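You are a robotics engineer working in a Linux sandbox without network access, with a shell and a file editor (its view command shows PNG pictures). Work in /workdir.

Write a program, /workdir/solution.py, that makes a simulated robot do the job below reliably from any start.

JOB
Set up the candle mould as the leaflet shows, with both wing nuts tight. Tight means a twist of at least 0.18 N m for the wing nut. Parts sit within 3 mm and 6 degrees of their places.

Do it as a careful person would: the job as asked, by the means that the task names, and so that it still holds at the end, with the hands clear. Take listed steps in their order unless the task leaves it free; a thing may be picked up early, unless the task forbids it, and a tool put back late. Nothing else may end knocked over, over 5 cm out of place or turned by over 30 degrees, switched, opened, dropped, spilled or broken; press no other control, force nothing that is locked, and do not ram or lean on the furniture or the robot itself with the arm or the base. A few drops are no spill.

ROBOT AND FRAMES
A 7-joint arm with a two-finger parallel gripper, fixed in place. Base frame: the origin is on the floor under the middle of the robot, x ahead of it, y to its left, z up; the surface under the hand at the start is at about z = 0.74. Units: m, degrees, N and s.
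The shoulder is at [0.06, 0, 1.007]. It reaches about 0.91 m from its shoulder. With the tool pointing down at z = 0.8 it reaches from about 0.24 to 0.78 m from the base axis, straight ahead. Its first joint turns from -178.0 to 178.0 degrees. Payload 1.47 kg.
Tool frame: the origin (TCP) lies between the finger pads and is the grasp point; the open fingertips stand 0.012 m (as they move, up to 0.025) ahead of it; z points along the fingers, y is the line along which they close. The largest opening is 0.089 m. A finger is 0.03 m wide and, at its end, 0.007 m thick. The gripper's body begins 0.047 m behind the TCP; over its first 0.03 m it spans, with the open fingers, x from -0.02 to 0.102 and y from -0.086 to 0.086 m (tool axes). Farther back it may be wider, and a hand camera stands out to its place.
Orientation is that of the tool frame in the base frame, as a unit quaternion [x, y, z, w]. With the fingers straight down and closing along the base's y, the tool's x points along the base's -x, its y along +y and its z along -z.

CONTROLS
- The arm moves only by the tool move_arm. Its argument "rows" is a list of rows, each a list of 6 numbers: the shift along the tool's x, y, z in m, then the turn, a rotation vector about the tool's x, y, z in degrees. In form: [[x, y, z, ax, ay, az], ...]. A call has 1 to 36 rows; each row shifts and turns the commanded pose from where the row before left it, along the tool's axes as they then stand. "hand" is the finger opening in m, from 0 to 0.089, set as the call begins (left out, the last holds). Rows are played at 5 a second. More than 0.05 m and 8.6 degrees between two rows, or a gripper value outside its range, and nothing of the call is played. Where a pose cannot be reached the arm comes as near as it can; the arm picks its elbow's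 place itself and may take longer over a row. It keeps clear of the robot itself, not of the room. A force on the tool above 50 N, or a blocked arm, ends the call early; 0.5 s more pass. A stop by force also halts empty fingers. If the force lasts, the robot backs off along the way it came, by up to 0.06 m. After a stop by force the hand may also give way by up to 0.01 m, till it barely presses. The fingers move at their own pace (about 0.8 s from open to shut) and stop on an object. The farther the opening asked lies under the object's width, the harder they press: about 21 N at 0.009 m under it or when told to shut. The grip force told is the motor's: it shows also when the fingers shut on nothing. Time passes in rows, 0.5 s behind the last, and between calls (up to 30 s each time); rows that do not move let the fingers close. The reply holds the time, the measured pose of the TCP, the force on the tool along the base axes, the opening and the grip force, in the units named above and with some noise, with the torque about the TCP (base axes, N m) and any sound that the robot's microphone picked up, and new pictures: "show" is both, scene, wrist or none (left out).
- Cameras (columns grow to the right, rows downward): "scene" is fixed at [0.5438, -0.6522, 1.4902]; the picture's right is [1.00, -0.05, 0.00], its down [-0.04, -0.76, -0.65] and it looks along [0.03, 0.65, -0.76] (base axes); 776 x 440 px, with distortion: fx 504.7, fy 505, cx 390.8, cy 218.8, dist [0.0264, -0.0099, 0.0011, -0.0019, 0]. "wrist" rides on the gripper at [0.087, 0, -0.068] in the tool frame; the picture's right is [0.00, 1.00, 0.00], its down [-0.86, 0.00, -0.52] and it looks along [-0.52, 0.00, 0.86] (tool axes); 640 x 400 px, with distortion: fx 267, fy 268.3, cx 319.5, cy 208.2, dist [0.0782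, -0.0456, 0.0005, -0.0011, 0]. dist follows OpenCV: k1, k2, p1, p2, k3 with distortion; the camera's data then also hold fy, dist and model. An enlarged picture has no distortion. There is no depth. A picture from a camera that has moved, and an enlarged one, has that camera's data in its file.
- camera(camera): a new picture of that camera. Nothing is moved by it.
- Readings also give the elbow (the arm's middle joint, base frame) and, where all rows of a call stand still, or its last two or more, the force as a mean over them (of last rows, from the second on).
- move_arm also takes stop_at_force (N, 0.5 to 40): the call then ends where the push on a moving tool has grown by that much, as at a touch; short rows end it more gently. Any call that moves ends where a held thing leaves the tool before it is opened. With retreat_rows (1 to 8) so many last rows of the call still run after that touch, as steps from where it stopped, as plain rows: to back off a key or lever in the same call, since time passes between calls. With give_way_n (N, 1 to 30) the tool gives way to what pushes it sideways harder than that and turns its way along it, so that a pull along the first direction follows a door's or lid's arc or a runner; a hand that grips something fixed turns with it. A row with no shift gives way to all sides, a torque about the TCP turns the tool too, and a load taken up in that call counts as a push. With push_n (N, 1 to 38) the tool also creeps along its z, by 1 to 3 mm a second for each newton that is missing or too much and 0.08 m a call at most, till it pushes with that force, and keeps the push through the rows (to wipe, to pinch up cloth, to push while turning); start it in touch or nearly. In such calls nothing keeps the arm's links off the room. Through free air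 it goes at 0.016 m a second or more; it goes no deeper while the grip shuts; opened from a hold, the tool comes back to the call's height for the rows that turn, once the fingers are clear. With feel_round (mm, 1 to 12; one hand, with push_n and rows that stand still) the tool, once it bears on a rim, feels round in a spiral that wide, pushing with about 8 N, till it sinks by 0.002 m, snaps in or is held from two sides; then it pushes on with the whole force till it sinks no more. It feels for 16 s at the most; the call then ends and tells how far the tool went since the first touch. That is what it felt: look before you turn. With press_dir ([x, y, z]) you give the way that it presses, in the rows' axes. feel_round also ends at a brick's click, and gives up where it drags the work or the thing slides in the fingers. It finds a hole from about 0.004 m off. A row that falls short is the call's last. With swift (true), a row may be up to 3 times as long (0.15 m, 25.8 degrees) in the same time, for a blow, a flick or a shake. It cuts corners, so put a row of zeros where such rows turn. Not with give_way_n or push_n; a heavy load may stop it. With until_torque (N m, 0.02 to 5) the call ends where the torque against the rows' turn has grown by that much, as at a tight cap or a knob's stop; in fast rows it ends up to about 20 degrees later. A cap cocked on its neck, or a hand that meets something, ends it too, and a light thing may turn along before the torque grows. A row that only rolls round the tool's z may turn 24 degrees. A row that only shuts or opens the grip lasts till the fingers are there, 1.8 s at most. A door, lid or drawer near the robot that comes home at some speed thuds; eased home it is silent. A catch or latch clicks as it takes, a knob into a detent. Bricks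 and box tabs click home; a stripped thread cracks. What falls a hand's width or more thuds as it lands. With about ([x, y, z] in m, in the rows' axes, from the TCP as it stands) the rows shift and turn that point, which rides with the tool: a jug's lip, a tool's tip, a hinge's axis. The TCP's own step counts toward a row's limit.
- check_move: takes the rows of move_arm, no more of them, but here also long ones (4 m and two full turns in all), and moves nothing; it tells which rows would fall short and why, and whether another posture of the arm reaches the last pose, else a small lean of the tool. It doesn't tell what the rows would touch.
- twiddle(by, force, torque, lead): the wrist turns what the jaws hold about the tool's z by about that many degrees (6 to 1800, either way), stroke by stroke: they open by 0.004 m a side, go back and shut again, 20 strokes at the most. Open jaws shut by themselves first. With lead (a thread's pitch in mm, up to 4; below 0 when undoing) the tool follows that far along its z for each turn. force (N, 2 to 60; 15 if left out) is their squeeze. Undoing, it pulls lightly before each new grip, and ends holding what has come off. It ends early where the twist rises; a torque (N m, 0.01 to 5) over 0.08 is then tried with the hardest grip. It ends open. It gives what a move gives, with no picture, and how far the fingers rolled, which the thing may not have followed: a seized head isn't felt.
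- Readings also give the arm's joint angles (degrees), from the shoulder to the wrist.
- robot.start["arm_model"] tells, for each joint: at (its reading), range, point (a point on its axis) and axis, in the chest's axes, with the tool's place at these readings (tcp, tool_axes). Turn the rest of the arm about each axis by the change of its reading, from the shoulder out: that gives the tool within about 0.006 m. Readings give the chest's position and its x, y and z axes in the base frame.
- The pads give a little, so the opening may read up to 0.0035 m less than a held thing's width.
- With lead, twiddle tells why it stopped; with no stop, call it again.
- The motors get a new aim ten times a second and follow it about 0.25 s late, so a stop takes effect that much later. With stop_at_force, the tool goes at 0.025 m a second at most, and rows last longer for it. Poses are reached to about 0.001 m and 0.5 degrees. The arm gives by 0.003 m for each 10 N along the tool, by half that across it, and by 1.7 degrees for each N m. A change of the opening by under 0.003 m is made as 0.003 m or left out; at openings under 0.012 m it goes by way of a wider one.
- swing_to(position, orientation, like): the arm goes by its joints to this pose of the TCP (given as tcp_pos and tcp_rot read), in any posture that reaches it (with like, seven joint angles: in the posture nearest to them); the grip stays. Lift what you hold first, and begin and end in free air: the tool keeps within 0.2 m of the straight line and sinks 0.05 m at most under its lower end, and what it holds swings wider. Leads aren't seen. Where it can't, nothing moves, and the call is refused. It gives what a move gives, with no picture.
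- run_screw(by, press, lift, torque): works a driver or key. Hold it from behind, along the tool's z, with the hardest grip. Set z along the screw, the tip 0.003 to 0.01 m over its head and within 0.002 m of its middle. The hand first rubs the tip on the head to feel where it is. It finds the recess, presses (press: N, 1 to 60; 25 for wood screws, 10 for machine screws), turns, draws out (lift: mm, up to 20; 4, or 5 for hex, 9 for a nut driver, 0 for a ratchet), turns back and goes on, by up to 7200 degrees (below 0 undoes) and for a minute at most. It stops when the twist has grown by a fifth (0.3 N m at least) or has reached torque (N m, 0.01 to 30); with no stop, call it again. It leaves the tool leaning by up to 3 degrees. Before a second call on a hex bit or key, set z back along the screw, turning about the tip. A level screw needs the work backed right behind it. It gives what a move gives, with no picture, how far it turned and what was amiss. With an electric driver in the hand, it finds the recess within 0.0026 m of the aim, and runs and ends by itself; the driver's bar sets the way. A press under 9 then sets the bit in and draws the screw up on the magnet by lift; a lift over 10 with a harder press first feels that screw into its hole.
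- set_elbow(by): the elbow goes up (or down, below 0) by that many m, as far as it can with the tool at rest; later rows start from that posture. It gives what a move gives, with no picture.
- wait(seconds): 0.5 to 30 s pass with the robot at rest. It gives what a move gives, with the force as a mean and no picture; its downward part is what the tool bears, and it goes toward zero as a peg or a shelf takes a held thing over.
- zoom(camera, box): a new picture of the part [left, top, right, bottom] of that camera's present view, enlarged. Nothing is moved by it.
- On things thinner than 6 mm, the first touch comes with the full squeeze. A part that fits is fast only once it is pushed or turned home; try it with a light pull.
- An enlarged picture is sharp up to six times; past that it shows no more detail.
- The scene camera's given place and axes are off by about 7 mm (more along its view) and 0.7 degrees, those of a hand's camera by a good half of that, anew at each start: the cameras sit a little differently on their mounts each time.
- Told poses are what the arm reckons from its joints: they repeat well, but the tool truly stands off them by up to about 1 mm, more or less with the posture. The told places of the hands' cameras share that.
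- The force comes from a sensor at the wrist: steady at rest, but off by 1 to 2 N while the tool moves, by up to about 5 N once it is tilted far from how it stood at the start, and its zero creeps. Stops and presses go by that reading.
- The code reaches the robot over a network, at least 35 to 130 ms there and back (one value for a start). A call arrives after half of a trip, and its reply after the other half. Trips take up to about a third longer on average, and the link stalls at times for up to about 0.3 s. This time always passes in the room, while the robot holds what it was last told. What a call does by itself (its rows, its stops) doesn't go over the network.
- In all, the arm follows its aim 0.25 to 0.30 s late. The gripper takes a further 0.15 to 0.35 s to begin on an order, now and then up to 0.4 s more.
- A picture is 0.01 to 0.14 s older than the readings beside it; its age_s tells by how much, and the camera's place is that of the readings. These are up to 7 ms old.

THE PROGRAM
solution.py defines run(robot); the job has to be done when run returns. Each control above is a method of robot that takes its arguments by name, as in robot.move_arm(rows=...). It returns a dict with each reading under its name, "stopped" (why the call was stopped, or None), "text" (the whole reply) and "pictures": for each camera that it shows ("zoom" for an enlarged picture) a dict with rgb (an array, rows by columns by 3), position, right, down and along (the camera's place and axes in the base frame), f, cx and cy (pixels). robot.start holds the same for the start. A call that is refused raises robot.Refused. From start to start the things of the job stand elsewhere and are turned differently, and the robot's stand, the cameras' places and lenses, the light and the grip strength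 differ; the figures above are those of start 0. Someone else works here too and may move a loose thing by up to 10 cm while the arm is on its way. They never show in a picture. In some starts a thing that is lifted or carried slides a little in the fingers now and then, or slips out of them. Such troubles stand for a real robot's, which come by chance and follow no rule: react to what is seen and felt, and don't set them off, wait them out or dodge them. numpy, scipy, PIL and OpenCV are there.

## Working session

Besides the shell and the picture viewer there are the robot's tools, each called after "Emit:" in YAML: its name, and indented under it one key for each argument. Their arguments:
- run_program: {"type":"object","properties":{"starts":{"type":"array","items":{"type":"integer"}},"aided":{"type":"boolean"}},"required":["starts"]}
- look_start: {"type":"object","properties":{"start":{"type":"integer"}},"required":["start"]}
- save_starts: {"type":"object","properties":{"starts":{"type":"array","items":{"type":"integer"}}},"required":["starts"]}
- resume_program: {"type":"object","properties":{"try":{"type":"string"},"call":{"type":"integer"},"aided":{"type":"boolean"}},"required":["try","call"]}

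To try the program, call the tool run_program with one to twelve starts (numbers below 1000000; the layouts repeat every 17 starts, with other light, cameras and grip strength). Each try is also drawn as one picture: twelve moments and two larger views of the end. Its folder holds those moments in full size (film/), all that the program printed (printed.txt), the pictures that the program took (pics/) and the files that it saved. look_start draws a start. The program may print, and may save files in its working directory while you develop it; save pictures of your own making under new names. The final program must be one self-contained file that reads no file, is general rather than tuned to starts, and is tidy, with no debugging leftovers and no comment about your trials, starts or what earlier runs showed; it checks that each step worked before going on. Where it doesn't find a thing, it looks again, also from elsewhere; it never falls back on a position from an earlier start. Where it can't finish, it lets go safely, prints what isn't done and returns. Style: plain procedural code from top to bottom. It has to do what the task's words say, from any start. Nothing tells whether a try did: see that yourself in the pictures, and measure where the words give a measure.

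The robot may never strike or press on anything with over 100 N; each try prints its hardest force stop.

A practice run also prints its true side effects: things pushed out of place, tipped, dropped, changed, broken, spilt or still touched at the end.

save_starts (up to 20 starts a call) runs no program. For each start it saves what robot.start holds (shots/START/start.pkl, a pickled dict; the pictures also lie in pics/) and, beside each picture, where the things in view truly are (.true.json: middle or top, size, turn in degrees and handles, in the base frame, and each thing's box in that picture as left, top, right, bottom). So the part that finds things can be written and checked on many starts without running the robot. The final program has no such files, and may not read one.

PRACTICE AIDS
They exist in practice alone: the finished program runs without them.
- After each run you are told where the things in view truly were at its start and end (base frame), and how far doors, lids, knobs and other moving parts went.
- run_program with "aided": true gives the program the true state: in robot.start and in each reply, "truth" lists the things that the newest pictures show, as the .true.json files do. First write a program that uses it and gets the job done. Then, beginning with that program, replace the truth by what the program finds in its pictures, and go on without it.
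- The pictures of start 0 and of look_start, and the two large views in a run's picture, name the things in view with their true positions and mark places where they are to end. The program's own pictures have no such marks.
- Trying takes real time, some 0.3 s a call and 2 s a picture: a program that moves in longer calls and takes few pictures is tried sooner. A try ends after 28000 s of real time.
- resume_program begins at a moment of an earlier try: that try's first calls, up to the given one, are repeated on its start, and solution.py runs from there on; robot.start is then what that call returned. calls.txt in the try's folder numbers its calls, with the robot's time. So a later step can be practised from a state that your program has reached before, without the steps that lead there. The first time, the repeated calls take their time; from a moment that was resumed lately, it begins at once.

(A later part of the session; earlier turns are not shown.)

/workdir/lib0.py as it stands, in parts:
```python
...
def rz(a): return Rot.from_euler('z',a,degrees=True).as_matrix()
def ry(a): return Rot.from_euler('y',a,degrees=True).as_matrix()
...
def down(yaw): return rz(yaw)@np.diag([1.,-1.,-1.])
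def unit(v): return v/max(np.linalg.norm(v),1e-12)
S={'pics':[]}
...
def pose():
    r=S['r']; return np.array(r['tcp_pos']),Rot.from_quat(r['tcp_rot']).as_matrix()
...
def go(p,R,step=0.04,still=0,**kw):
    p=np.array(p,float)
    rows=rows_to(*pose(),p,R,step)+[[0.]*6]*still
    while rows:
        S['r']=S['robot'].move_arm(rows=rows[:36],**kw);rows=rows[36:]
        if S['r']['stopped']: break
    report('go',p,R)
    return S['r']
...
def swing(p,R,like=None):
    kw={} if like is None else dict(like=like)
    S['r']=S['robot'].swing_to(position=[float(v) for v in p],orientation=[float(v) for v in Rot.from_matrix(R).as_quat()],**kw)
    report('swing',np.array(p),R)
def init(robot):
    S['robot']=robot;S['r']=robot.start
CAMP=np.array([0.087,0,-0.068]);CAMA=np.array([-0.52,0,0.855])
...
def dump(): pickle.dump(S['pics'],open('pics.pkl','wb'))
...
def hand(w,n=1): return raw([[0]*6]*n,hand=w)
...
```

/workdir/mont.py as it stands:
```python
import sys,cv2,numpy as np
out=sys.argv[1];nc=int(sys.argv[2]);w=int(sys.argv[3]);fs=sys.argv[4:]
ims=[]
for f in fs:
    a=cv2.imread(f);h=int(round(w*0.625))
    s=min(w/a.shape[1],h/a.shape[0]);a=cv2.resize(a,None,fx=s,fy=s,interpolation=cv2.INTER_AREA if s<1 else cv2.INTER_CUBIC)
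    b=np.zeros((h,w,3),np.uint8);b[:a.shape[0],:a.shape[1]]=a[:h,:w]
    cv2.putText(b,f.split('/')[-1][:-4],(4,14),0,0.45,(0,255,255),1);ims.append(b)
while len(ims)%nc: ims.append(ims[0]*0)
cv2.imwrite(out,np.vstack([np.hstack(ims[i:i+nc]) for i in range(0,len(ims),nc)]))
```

View /workdir/lay_a.png

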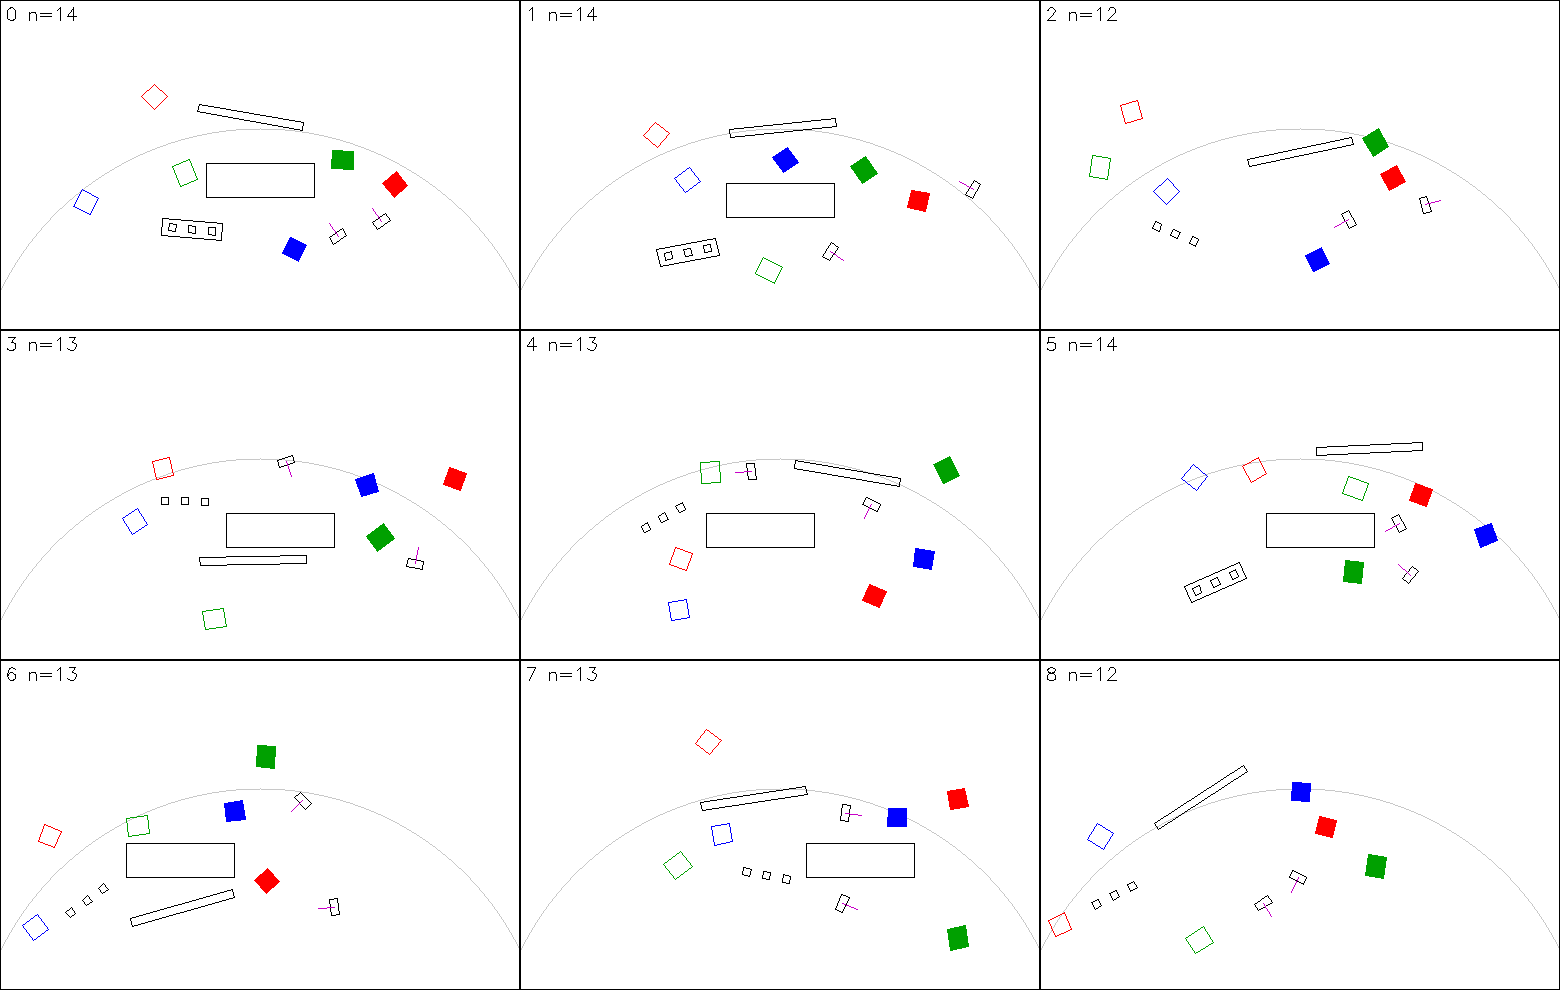

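View /workdir/lay_b.png

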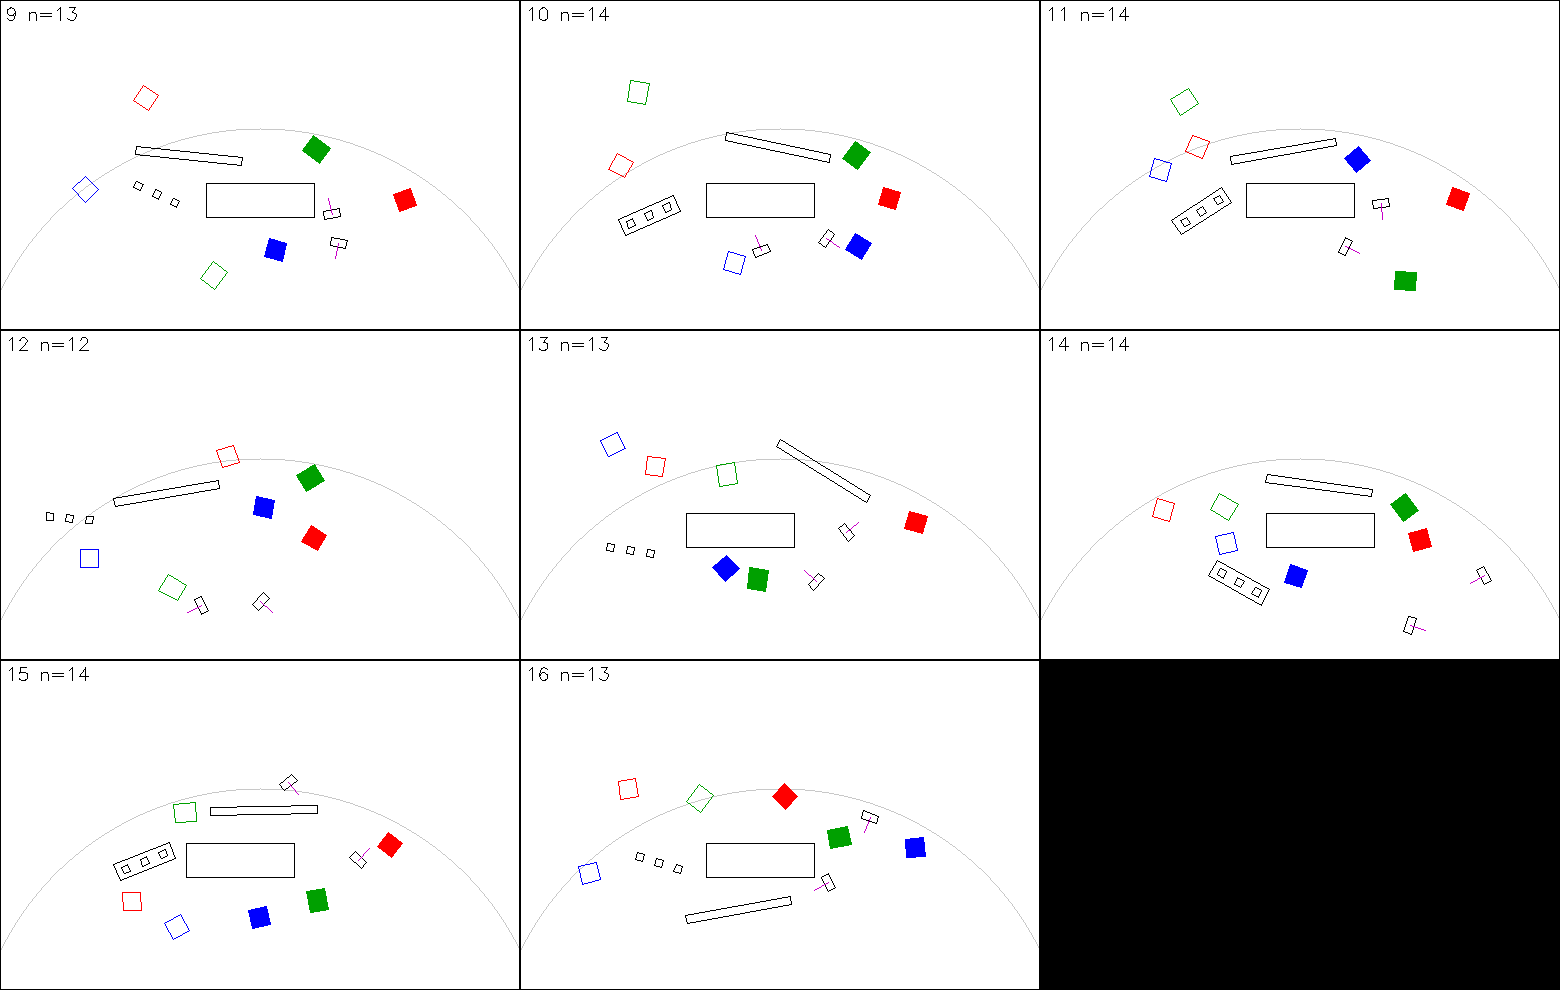

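```bash
cd /workdir; python3 - <<'E'
import pickle,json,numpy as np
for s in [0,1,2,3,4,5,6,7,8,9,10,11,12,13,14,15,16,17,18,27,34]:
    d=pickle.load(open(f'shots/{s}/start.pkl','rb'))
    T=json.load(open(f'shots/{s}/pics/000_scene.true.json'))['things']
    print(s,d['chest position'],d['tcp_pos'],d['joint angles'],min(t['foot_top_z'][0] for t in T),d['gripper_width'])
d=pickle.load(open(f'shots/0/start.pkl','rb'))
print(d.keys());print(d['arm_model']);print({k:(v if k!='rgb' else v.shape) for k,v in d['pictures']['wrist'].items()})
print(d['text'])
E
grep -n "go \|raw " runs/013_start0/printed.txt | cut -c1-200 | tail -32
```

```text
0 [-0.0001, -0.0001, 1.0072] [0.4522, -0.1008, 1.0284] [-100.3, -46.9, 62.0, 118.7, 40.3, 88.5, 130.6] 0.74 0.0887
1 [-0.0001, -0.0001, 1.0069] [0.5216, -0.0193, 1.0292] [93.0, -36.0, -75.6, 108.1, -35.0, 83.5, -154.9] 0.74 0.0887
2 [0.0001, 0.0001, 1.007] [0.4023, -0.3511, 1.0493] [-73.0, 2.4, 27.9, 100.9, -1.1, 76.9, 135.1] 0.74 0.0888
3 [0.0001, 0.0001, 1.007] [0.4307, -0.2539, 1.0122] [-36.5, -5.3, 2.0, 115.4, 0.2, 70.0, 145.3] 0.74 0.0887
4 [-0.0, 0.0, 1.007] [0.4532, -0.187, 1.0747] [-48.1, -9.1, 20.6, 108.4, 3.2, 80.1, 151.7] 0.74 0.0888
5 [-0.0001, 0.0003, 1.0071] [0.3973, 0.1631, 1.0359] [74.3, -27.6, -39.5, 125.2, -17.7, 77.4, -137.9] 0.74 0.0887
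6 [0.0, 0.0, 1.0069] [0.4602, -0.0518, 1.0143] [-95.5, -51.2, 63.0, 120.4, 43.9, 89.3, 134.7] 0.74 0.0889
7 [0.0002, 0.0, 1.0069] [0.3602, -0.34, 1.0668] [-47.8, -5.1, -0.8, 106.2, -0.1, 78.9, 131.4] 0.74 0.0888
8 [0.0001, 0.0001, 1.0069] [0.3841, -0.2288, 1.0705] [-39.8, -16.0, 3.9, 116.4, 1.1, 79.6, 143.8] 0.74 0.0888
9 [0.0001, 0.0001, 1.0069] [0.4337, -0.1774, 1.0742] [-46.5, -13.6, 18.6, 112.8, 4.2, 80.0, 150.8] 0.74 0.0888
10 [0.0, -0.0, 1.0069] [0.4479, 0.291, 1.0422] [34.4, 1.1, 2.5, 103.3, 0.0, 75.6, -143.0] 0.74 0.0887
11 [-0.0, 0.0002, 1.007] [0.4427, 0.1345, 0.9954] [94.5, -34.4, -62.1, 124.4, -31.0, 75.7, -134.3] 0.74 0.0888
12 [-0.0001, -0.0001, 1.0072] [0.4484, -0.1987, 1.0566] [-46.0, -8.9, 17.3, 111.4, 2.8, 77.1, 150.5] 0.74 0.0888
13 [0.0001, 0.0001, 1.0068] [0.4569, -0.0738, 1.0136] [-96.1, -47.4, 63.1, 120.8, 41.1, 86.6, 133.9] 0.74 0.0889
14 [0.0001, -0.0001, 1.007] [0.3788, -0.098, 1.0837] [-91.4, -50.8, 45.5, 121.4, 33.9, 97.8, 126.7] 0.74 0.0888
15 [-0.0001, 0.0, 1.0069] [0.4014, 0.227, 1.0477] [51.0, -14.0, -15.4, 117.8, -3.8, 75.8, -143.0] 0.74 0.0889
16 [-0.0002, 0.0002, 1.0071] [0.4601, -0.052, 1.0412] [-93.0, -46.1, 60.9, 117.0, 38.9, 89.9, 137.9] 0.74 0.0888
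17 [-0.0, -0.0001, 1.0072] [0.4547, 0.0852, 1.0674] [92.5, -38.7, -58.4, 113.6, -32.2, 89.3, -139.1] 0.74 0.0888
18 [-0.0, -0.0002, 1.0072] [0.4465, 0.0649, 1.0229] [86.8, -41.5, -58.6, 122.5, -34.7, 83.6, -139.7] 0.74 0.0888
27 [-0.0, -0.0002, 1.0071] [0.3935, 0.1624, 1.0179] [64.5, -25.1, -32.5, 128.7, -13.8, 73.3, -141.5] 0.74 0.0888
34 [-0.0, 0.0, 1.007] [0.3772, -0.1125, 1.0813] [-27.8, -27.7, 6.3, 124.2, 2.9, 83.3, 157.4] 0.74 0.0889
dict_keys(['stopped', 'text', 'time', 'tcp_pos', 'tcp_rot', 'ft_force', 'torque', 'gripper_width', 'grip_force', 'joint angles', 'elbow', 'chest position', 'chest axes', 'pictures', 'arm_model'])
{'at': [-100.33, -46.9, 62.03, 118.65, 40.26, 88.47, 130.57], 'range': [[-175.0, 175.0], [-116.0, 118.0], [-175.0, 175.0], [-3.0, 181.0], [-175.0, 175.0], [-95.0, 178.0], [-175.0, 175.0]], 'point': [[0.06, 0.0, 0.0], [0.06, 0.0, 0.0], [0.0984, 0.2105, 0.2002], [0.141, 0.1856, 0.2182], [0.4024, -0.0435, 0.2681], [0.4024, -0.0435, 0.2681], [0.4518, -0.1011, 0.1711]], 'axis': [[0.0, 0.0, 1.0], [0.9838, -0.1794, 0.0], [0.131, 0.7184, 0.6832], [0.5696, 0.5095, -0.6449], [0.6493, -0.7601, -0.027], [0.7604, 0.6495, 0.0014], [0.0008, 0.0012, -1.0]], 'slides': [False, False, False, False, False, False, False], 'tcp': [0.452, -0.101, 0.0213], 'tool_axes': [[-1.0, 0.0012, -0.0008], [0.0012, 1.0, 0.0012], [0.0008, 0.0012, -1.0]]}
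{'position': array([ 0.365 , -0.1007,  1.0952]), 'right': array([0.0019, 1.    , 0.0016]), 'down': array([ 0.855 , -0.0024,  0.5186]), 'along': array([ 5.186e-01,  4.000e-04, -8.550e-01]), 'f': 267.0, 'cx': 319.5, 'cy': 208.2, 'fy': 268.3, 'dist': array([ 0.0782, -0.0456,  0.0005, -0.0011,  0.    ]), 'model': 'radial', 'age_s': 0.101, 'rgb': (400, 640, 3)}
time: 0.0
tcp_pos: [0.4522, -0.1008, 1.0284]
tcp_rot: [0.0, 1.0, 0.001, 0.0]
ft_force: [0.0, 0.0, 0.0]
torque: [0.0, 0.0, 0.0]
gripper_width: 0.0887
grip_force: 0.1
joint angles: [-100.3, -46.9, 62.0, 118.7, 40.3, 88.5, 130.6]
elbow: [0.1409, 0.1862, 1.225]
chest position: [-0.0001, -0.0001, 1.0072]
chest axes: [[1.0, 0.0004, 0.0], [-0.0004, 1.0, 0.0], [0.0, 0.0, 1.0]]
3:raw [ 0.4508 -0.3602  0.7856] err [  0.6   0.2 -33.3] [ 0.    0.11 -0.  ] stopped in row 10: the force on the tool changed by as much as was asked; the commanded pose now lies on the row's line, as 
6:go [ 0.4514 -0.36    0.785 ] err [-1.  -0.2  0.5] [-0.11 -0.11 -0.  ] None [0.3, 0.0, 0.1] 0.0883 0.0 [-35, 26, -8, 114, 5, 39, -46] [  0.454 -42.696]
7:go [ 0.45  -0.36   0.785] err [ 0.9 -0.2 -0.3] [0.34 0.23 0.  ] None [0.2, -0.1, 0.2] 0.0484 0.1 [-35, 26, -8, 113, 5, 40, -46] [  0.458 -42.66 ]
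8:raw [ 0.4509 -0.3602  0.7847] err [  0.2   0.2 -21.6] [0. 0. 0.] stopped in row 7: the force on the tool changed by as much as was asked; the commanded pose now lies on the row's line, as far along 
11:go [ 0.4511 -0.36    0.785 ] err [-1.3  0.4 -1. ] [ 0.11 -0.   -0.  ] None [-0.1, 0.2, -0.2] 0.0484 0.0 [-35, 26, -8, 113, 5, 40, -46] [  0.457 -42.693]
12:go [ 0.45  -0.36   0.785] err [ 0.7 -0.2  1. ] [-0.23 -0.34  0.  ] None [0.1, 0.0, 0.1] 0.0195 0.1 [-35, 26, -8, 114, 5, 39, -46] [  0.454 -42.674]
13:raw [ 0.4507 -0.3602  0.786 ] err [  0.3   0.  -20.6] [0.11 0.11 0.  ] stopped in row 7: the force on the tool changed by as much as was asked; the commanded pose now lies on the row's line, as far
16:go [ 0.451  -0.3602  0.785 ] err [-0.9 -0.4 -0.6] [-0.11 -0.11 -0.  ] None [0.1, 0.2, -0.2] 0.0195 0.1 [-35, 26, -8, 114, 5, 39, -46] [  0.454 -42.749]
17:go [ 0.45  -0.36   0.785] err [0.4 0.3 0.5] [ 0.11  0.28 -0.02] None [0.2, 0.3, -0.2] 0.0477 0.0 [-27, 37, -12, 95, -5, 64, -35] [  0.525 -40.837]
18:raw [ 0.4504 -0.3597  0.7855] err [  0.2  -0.5 -18.7] [-0.11 -0.11  0.02] stopped in row 7: the force on the tool changed by as much as was asked; the commanded pose now lies on the row's line, as 
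21:go [ 0.4506 -0.3602  0.785 ] err [-0.1  0.2  0.2] [0. 0. 0.] None [0.0, 0.3, -0.1] 0.0477 0.0 [-27, 37, -12, 95, -5, 64, -35] [  0.524 -40.872]
22:go [ 0.45  -0.36   0.785] err [-0.4  0.2  0. ] [ 0.   -0.04  0.  ] None [0.0, -0.2, 0.2] 0.0477 0.0 [-52, 22, 8, 126, 32, 20, -75] [  0.399 -40.946]
23:raw [ 0.4496 -0.3598  0.785 ] err [  0.1   0.  -18.1] [0. 0. 0.] stopped in row 6: the force on the tool changed by as much as was asked; the commanded pose now lies on the row's line, as far along
26:go [ 0.4497 -0.3598  0.785 ] err [ 0.6  0.3 -0.4] [0. 0. 0.] None [-0.1, 0.1, 0.0] 0.0477 0.1 [-52, 22, 8, 126, 32, 20, -74] [  0.399 -40.871]
27:go [ 0.4503 -0.3595  0.85  ] err [-0.4 -0.5  0.6] [0. 0. 0.] None [0.2, -0.1, 0.2] 0.0477 0.1 [-50, 13, 5, 125, 27, 29, -68] [  0.403 -40.939]
28:go [ 0.553  -0.3018  0.85  ] err [-0.1  0.1  0. ] [-0.08  0.02  0.11] None [-0.3, -0.1, -0.1] 0.0505 0.0 [-24, 35, 0, 87, -18, 69, -51] [  0.549 -65.244]
29:go [ 0.553  -0.3018  0.7729] err [ 0.2  0.4 -0.5] [ 0.01  0.05 -0.01] None [-0.1, 0.1, -0.1] 0.0505 0.0 [-24, 42, -1, 89, -19, 60, -49] [  0.542 -65.078]
30:go [ 0.553  -0.3018  0.7769] err [-0.  -0.3  0.1] [ 0.01  0.05 -0.01] None [0.0, 0.2, -0.2] 0.0505 0.1 [-24, 41, -1, 89, -19, 60, -49] [  0.543 -65.151]
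31:go [ 0.553  -0.3018  0.7729] err [ 0.3 -0.1  0.1] [ 0.01  0.05 -0.01] None [0.1, 0.1, -0.2] 0.0505 0.2 [-24, 42, -1, 89, -19, 60, -49] [  0.543 -65.117]
32:raw [ 0.5533 -0.3019  0.773 ] err [-0.1 -0.1 -6.7] [0. 0. 0.] stopped in row 3: the force on the tool changed by as much as was asked; the commanded pose now lies on the row's line, as far along as
35:raw [ 0.5532 -0.302   0.7663] err [0.7 0.2 1.6] [0. 0. 0.] None [0.2, 0.7, 2.4] 0.04 20.4 [-24, 42, -1, 89, -19, 59, -49] [  0.543 -65.076]
36:raw [ 0.5539 -0.3018  0.7679] err [ 0.  -0.1  0. ] [0. 0. 0.] None [0.2, 0.6, 2.4] 0.04 21.2 [-24, 42, -1, 89, -19, 59, -49] [  0.543 -65.085]
37:go [ 0.5539 -0.3019  0.96  ] err [-1.3 -0.4 -1.7] [-0.03  0.11 -0.01] None [0.0, -0.2, -0.4] 0.04 20.8 [-24, 30, 0, 77, -17, 83, -56] [  0.576 -65.171]
40:go [ 0.6411 -0.1327  0.9521] err [ 0.9 -0.5  0.8] [-0.08 -0.58 -0.29] None [0.1, 0.0, 0.0] 0.04 20.7 [-52, 22, 22, 112, 78, 60, -129] [  0.474 -28.257]
41:go [ 0.6411 -0.1327  0.8961] err [-1.5  0.4 -0.8] [-0.09  0.07  0.18] None [0.2, 0.1, 0.0] 0.04 20.8 [-51, 29, 22, 112, 79, 58, -135] [  0.48  -28.865]
42:go [ 0.6411 -0.1327  0.9001] err [ 1.1 -0.7  0.8] [0.42 0.11 0.11] None [0.2, 0.0, -0.1] 0.04 21.0 [-51, 29, 22, 111, 78, 58, -134] [  0.482 -28.186]
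43:go [ 0.6411 -0.1327  0.8961] err [-0.2  0.3 -0.9] [-0.12  0.16  0.2 ] None [0.3, 0.1, 0.1] 0.04 20.9 [-50, 29, 22, 112, 78, 58, -135] [  0.481 -28.946]
46:raw [ 0.6409 -0.1324  0.8952] err [ 0.2  0.  -9.6] [0. 0. 0.] None [0.1, -0.1, 0.0] 0.04 21.1 [-50, 30, 21, 111, 79, 57, -136] [  0.483 -28.942]
50:raw [ 0.6411 -0.1324  0.8856] err [-0.2  0.  -0.2] [ 0.05 -0.01 -0.3 ] None [0.1, 0.1, 0.5] 0.0515 0.2 [-50, 30, 21, 112, 79, 57, -136] [  0.482 -28.605]
53:go [ 0.6143 -0.1589  0.9292] err [-0.9  0.3 -1. ] [ 0.04  0.09 -0.12] None [0.1, 0.2, -0.1] 0.0515 0.0 [-54, 23, 20, 114, 76, 63, -132] [  0.467 -31.587]
54:go [ 0.62 -0.14  0.97] err [0.2 0.2 0.8] [-0.15  0.06  0.13] None [0.0, 0.1, 0.0] 0.0515 0.1 [-22, 21, 9, 89, -4, 70, -56] [  0.544 -59.146]
57:go [ 0.655  -0.1178  0.96  ] err [ 0.7 -0.3  0.6] [-0.15  0.06  0.03] None [0.2, 0.0, 0.1] 0.0515 0.1 [-18, 27, 10, 80, -5, 71, -53] [  0.568 -56.242]
```

```bash
cd /workdir; python3 mont.py m.png 4 480 $(for s in 1 2 3 4 5 6 7 8 9 10 11 12 13 14 15 16; do echo shots/$s/pics/000_scene.png; done)
```

```text
(no output)
```

View /workdir/m.png

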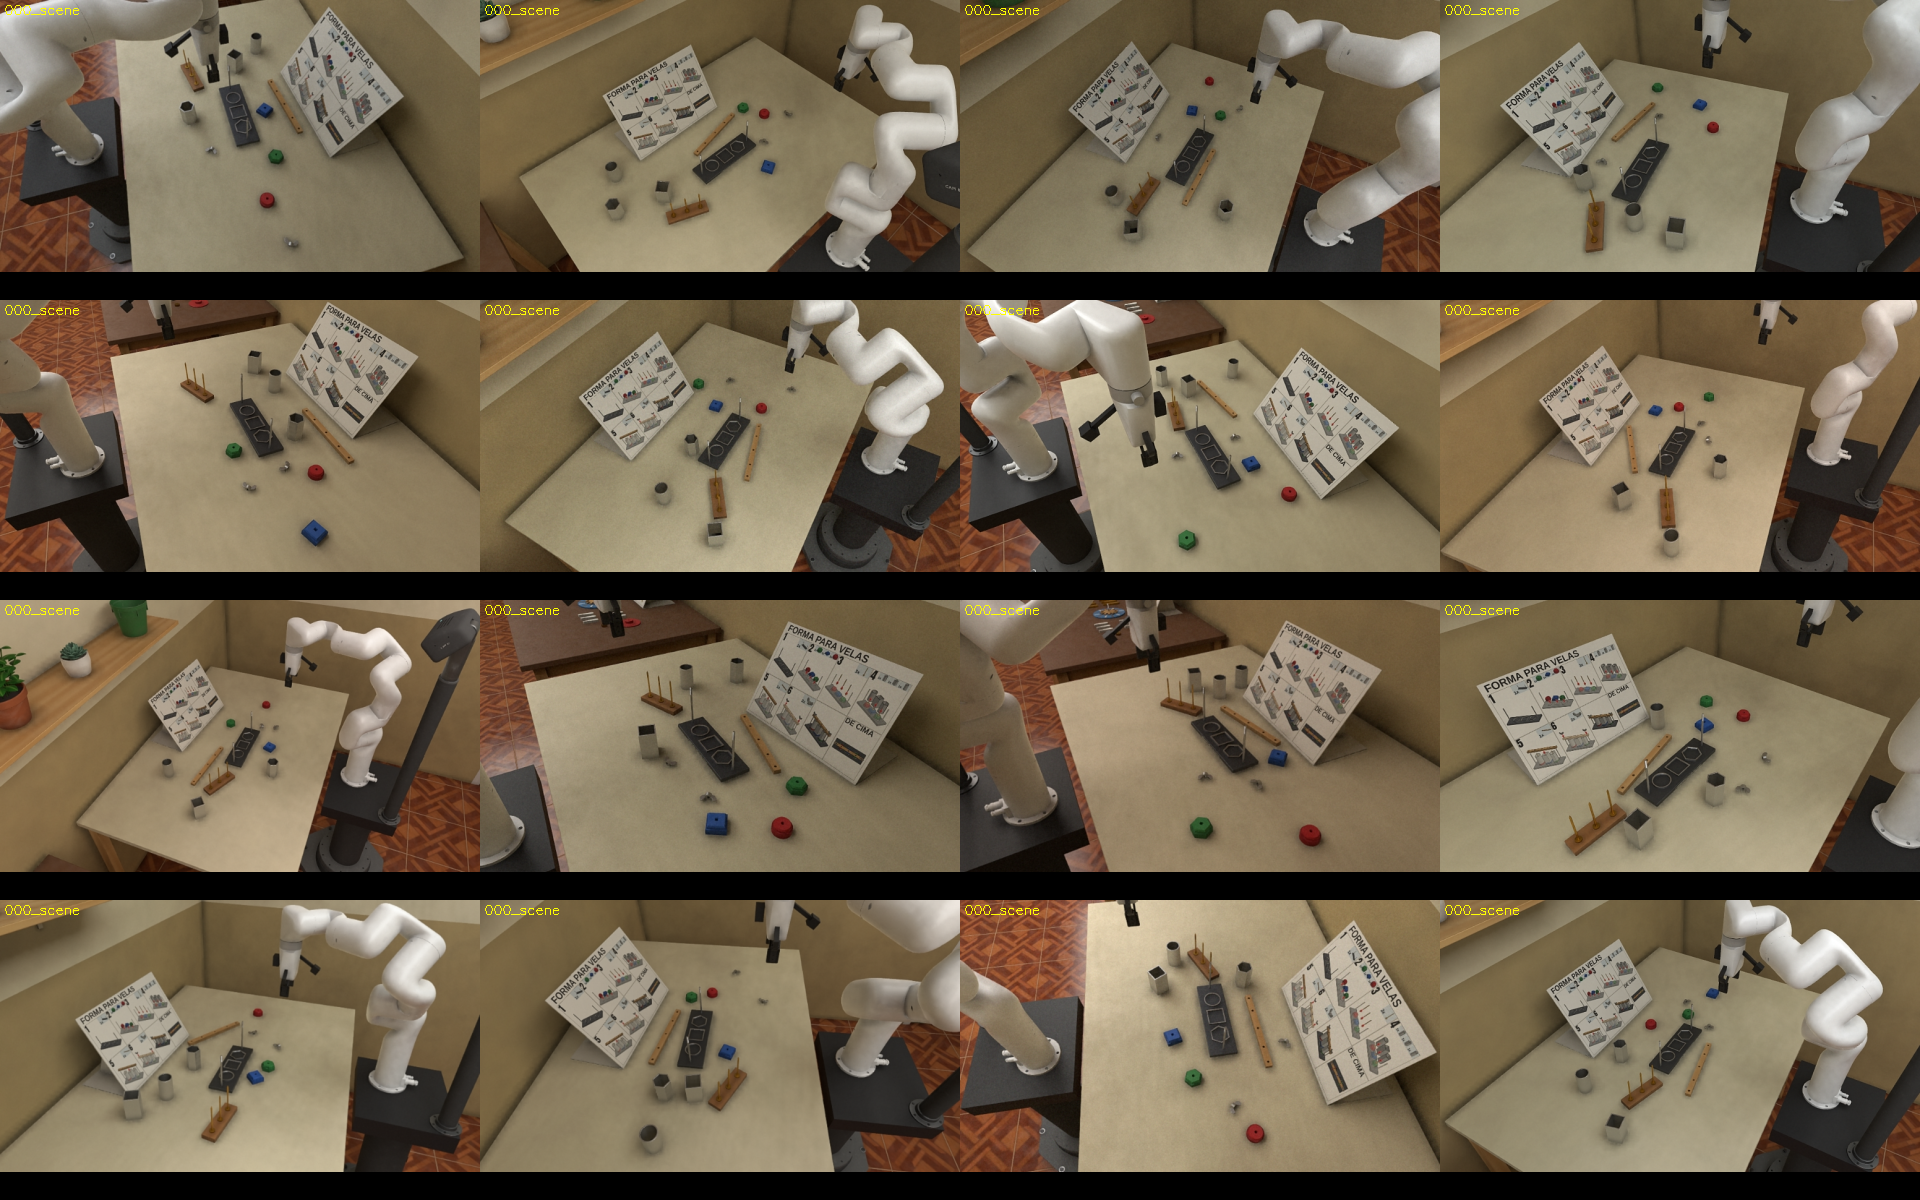

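```bash
cd /workdir; cat > exp1.py <<'E'
def run(robot):
    init(robot)
    swing([0.5,0,1.05],down(0),[0,0,0,100,0,78,0])
    hand(0.0)
    T=[]
    def cap(tag,box):
        r=robot.zoom(camera='wrist',box=box);c=dict(r['pictures']['zoom']);c['tag']=tag;c['tool']=pose();c['w']=S['r']['gripper_width'];S['pics'].append(c)
        for t in r.get('truth',[]):
            if not any(u['name']==t['name'] and np.allclose(u['centre'],t['centre'],atol=3e-3) for u in T): T.append(t)
    for az,rc,tilt in ((0,.45,20),(-35,.45,20),(-36,.7,25),(-12,.7,25),(12,.7,25),(36,.7,25),(38,.45,20)):
        R=rz(az)@ry(-tilt)@down(0)
        go(np.array([0.06,0,1.10])+rz(az)@[rc,0,0]-R@CAMP,R,still=1)
        cap('survey',[0,0,640,400])
    r=robot.camera(camera='wrist')
    for t in r.get('truth',[]):
        if not any(u['name']==t['name'] and np.allclose(u['centre'],t['centre'],atol=3e-3) for u in T): T.append(t)
    b=[t for t in T if t['name']=='mould base']
    if b:
        c=np.array(b[0]['centre']);c[2]=0.78;az=np.degrees(np.arctan2(c[1],c[0]-0.06))
        for yaw,tilt in ((90,0),(0,40),(0,0),(-90,20),(-140,0)):
            R=rz(az+yaw)@ry(-tilt)@down(0)
            a=unit(np.array([-0.34,0,0.94]))
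            go(c-R@(CAMP+a*0.28),R,still=2)
            cap('base',[140,20,500,280])
    S['pics'].append(T);dump()
E
cat lib0.py exp1.py > solution.py
```

```text
(no output)
```

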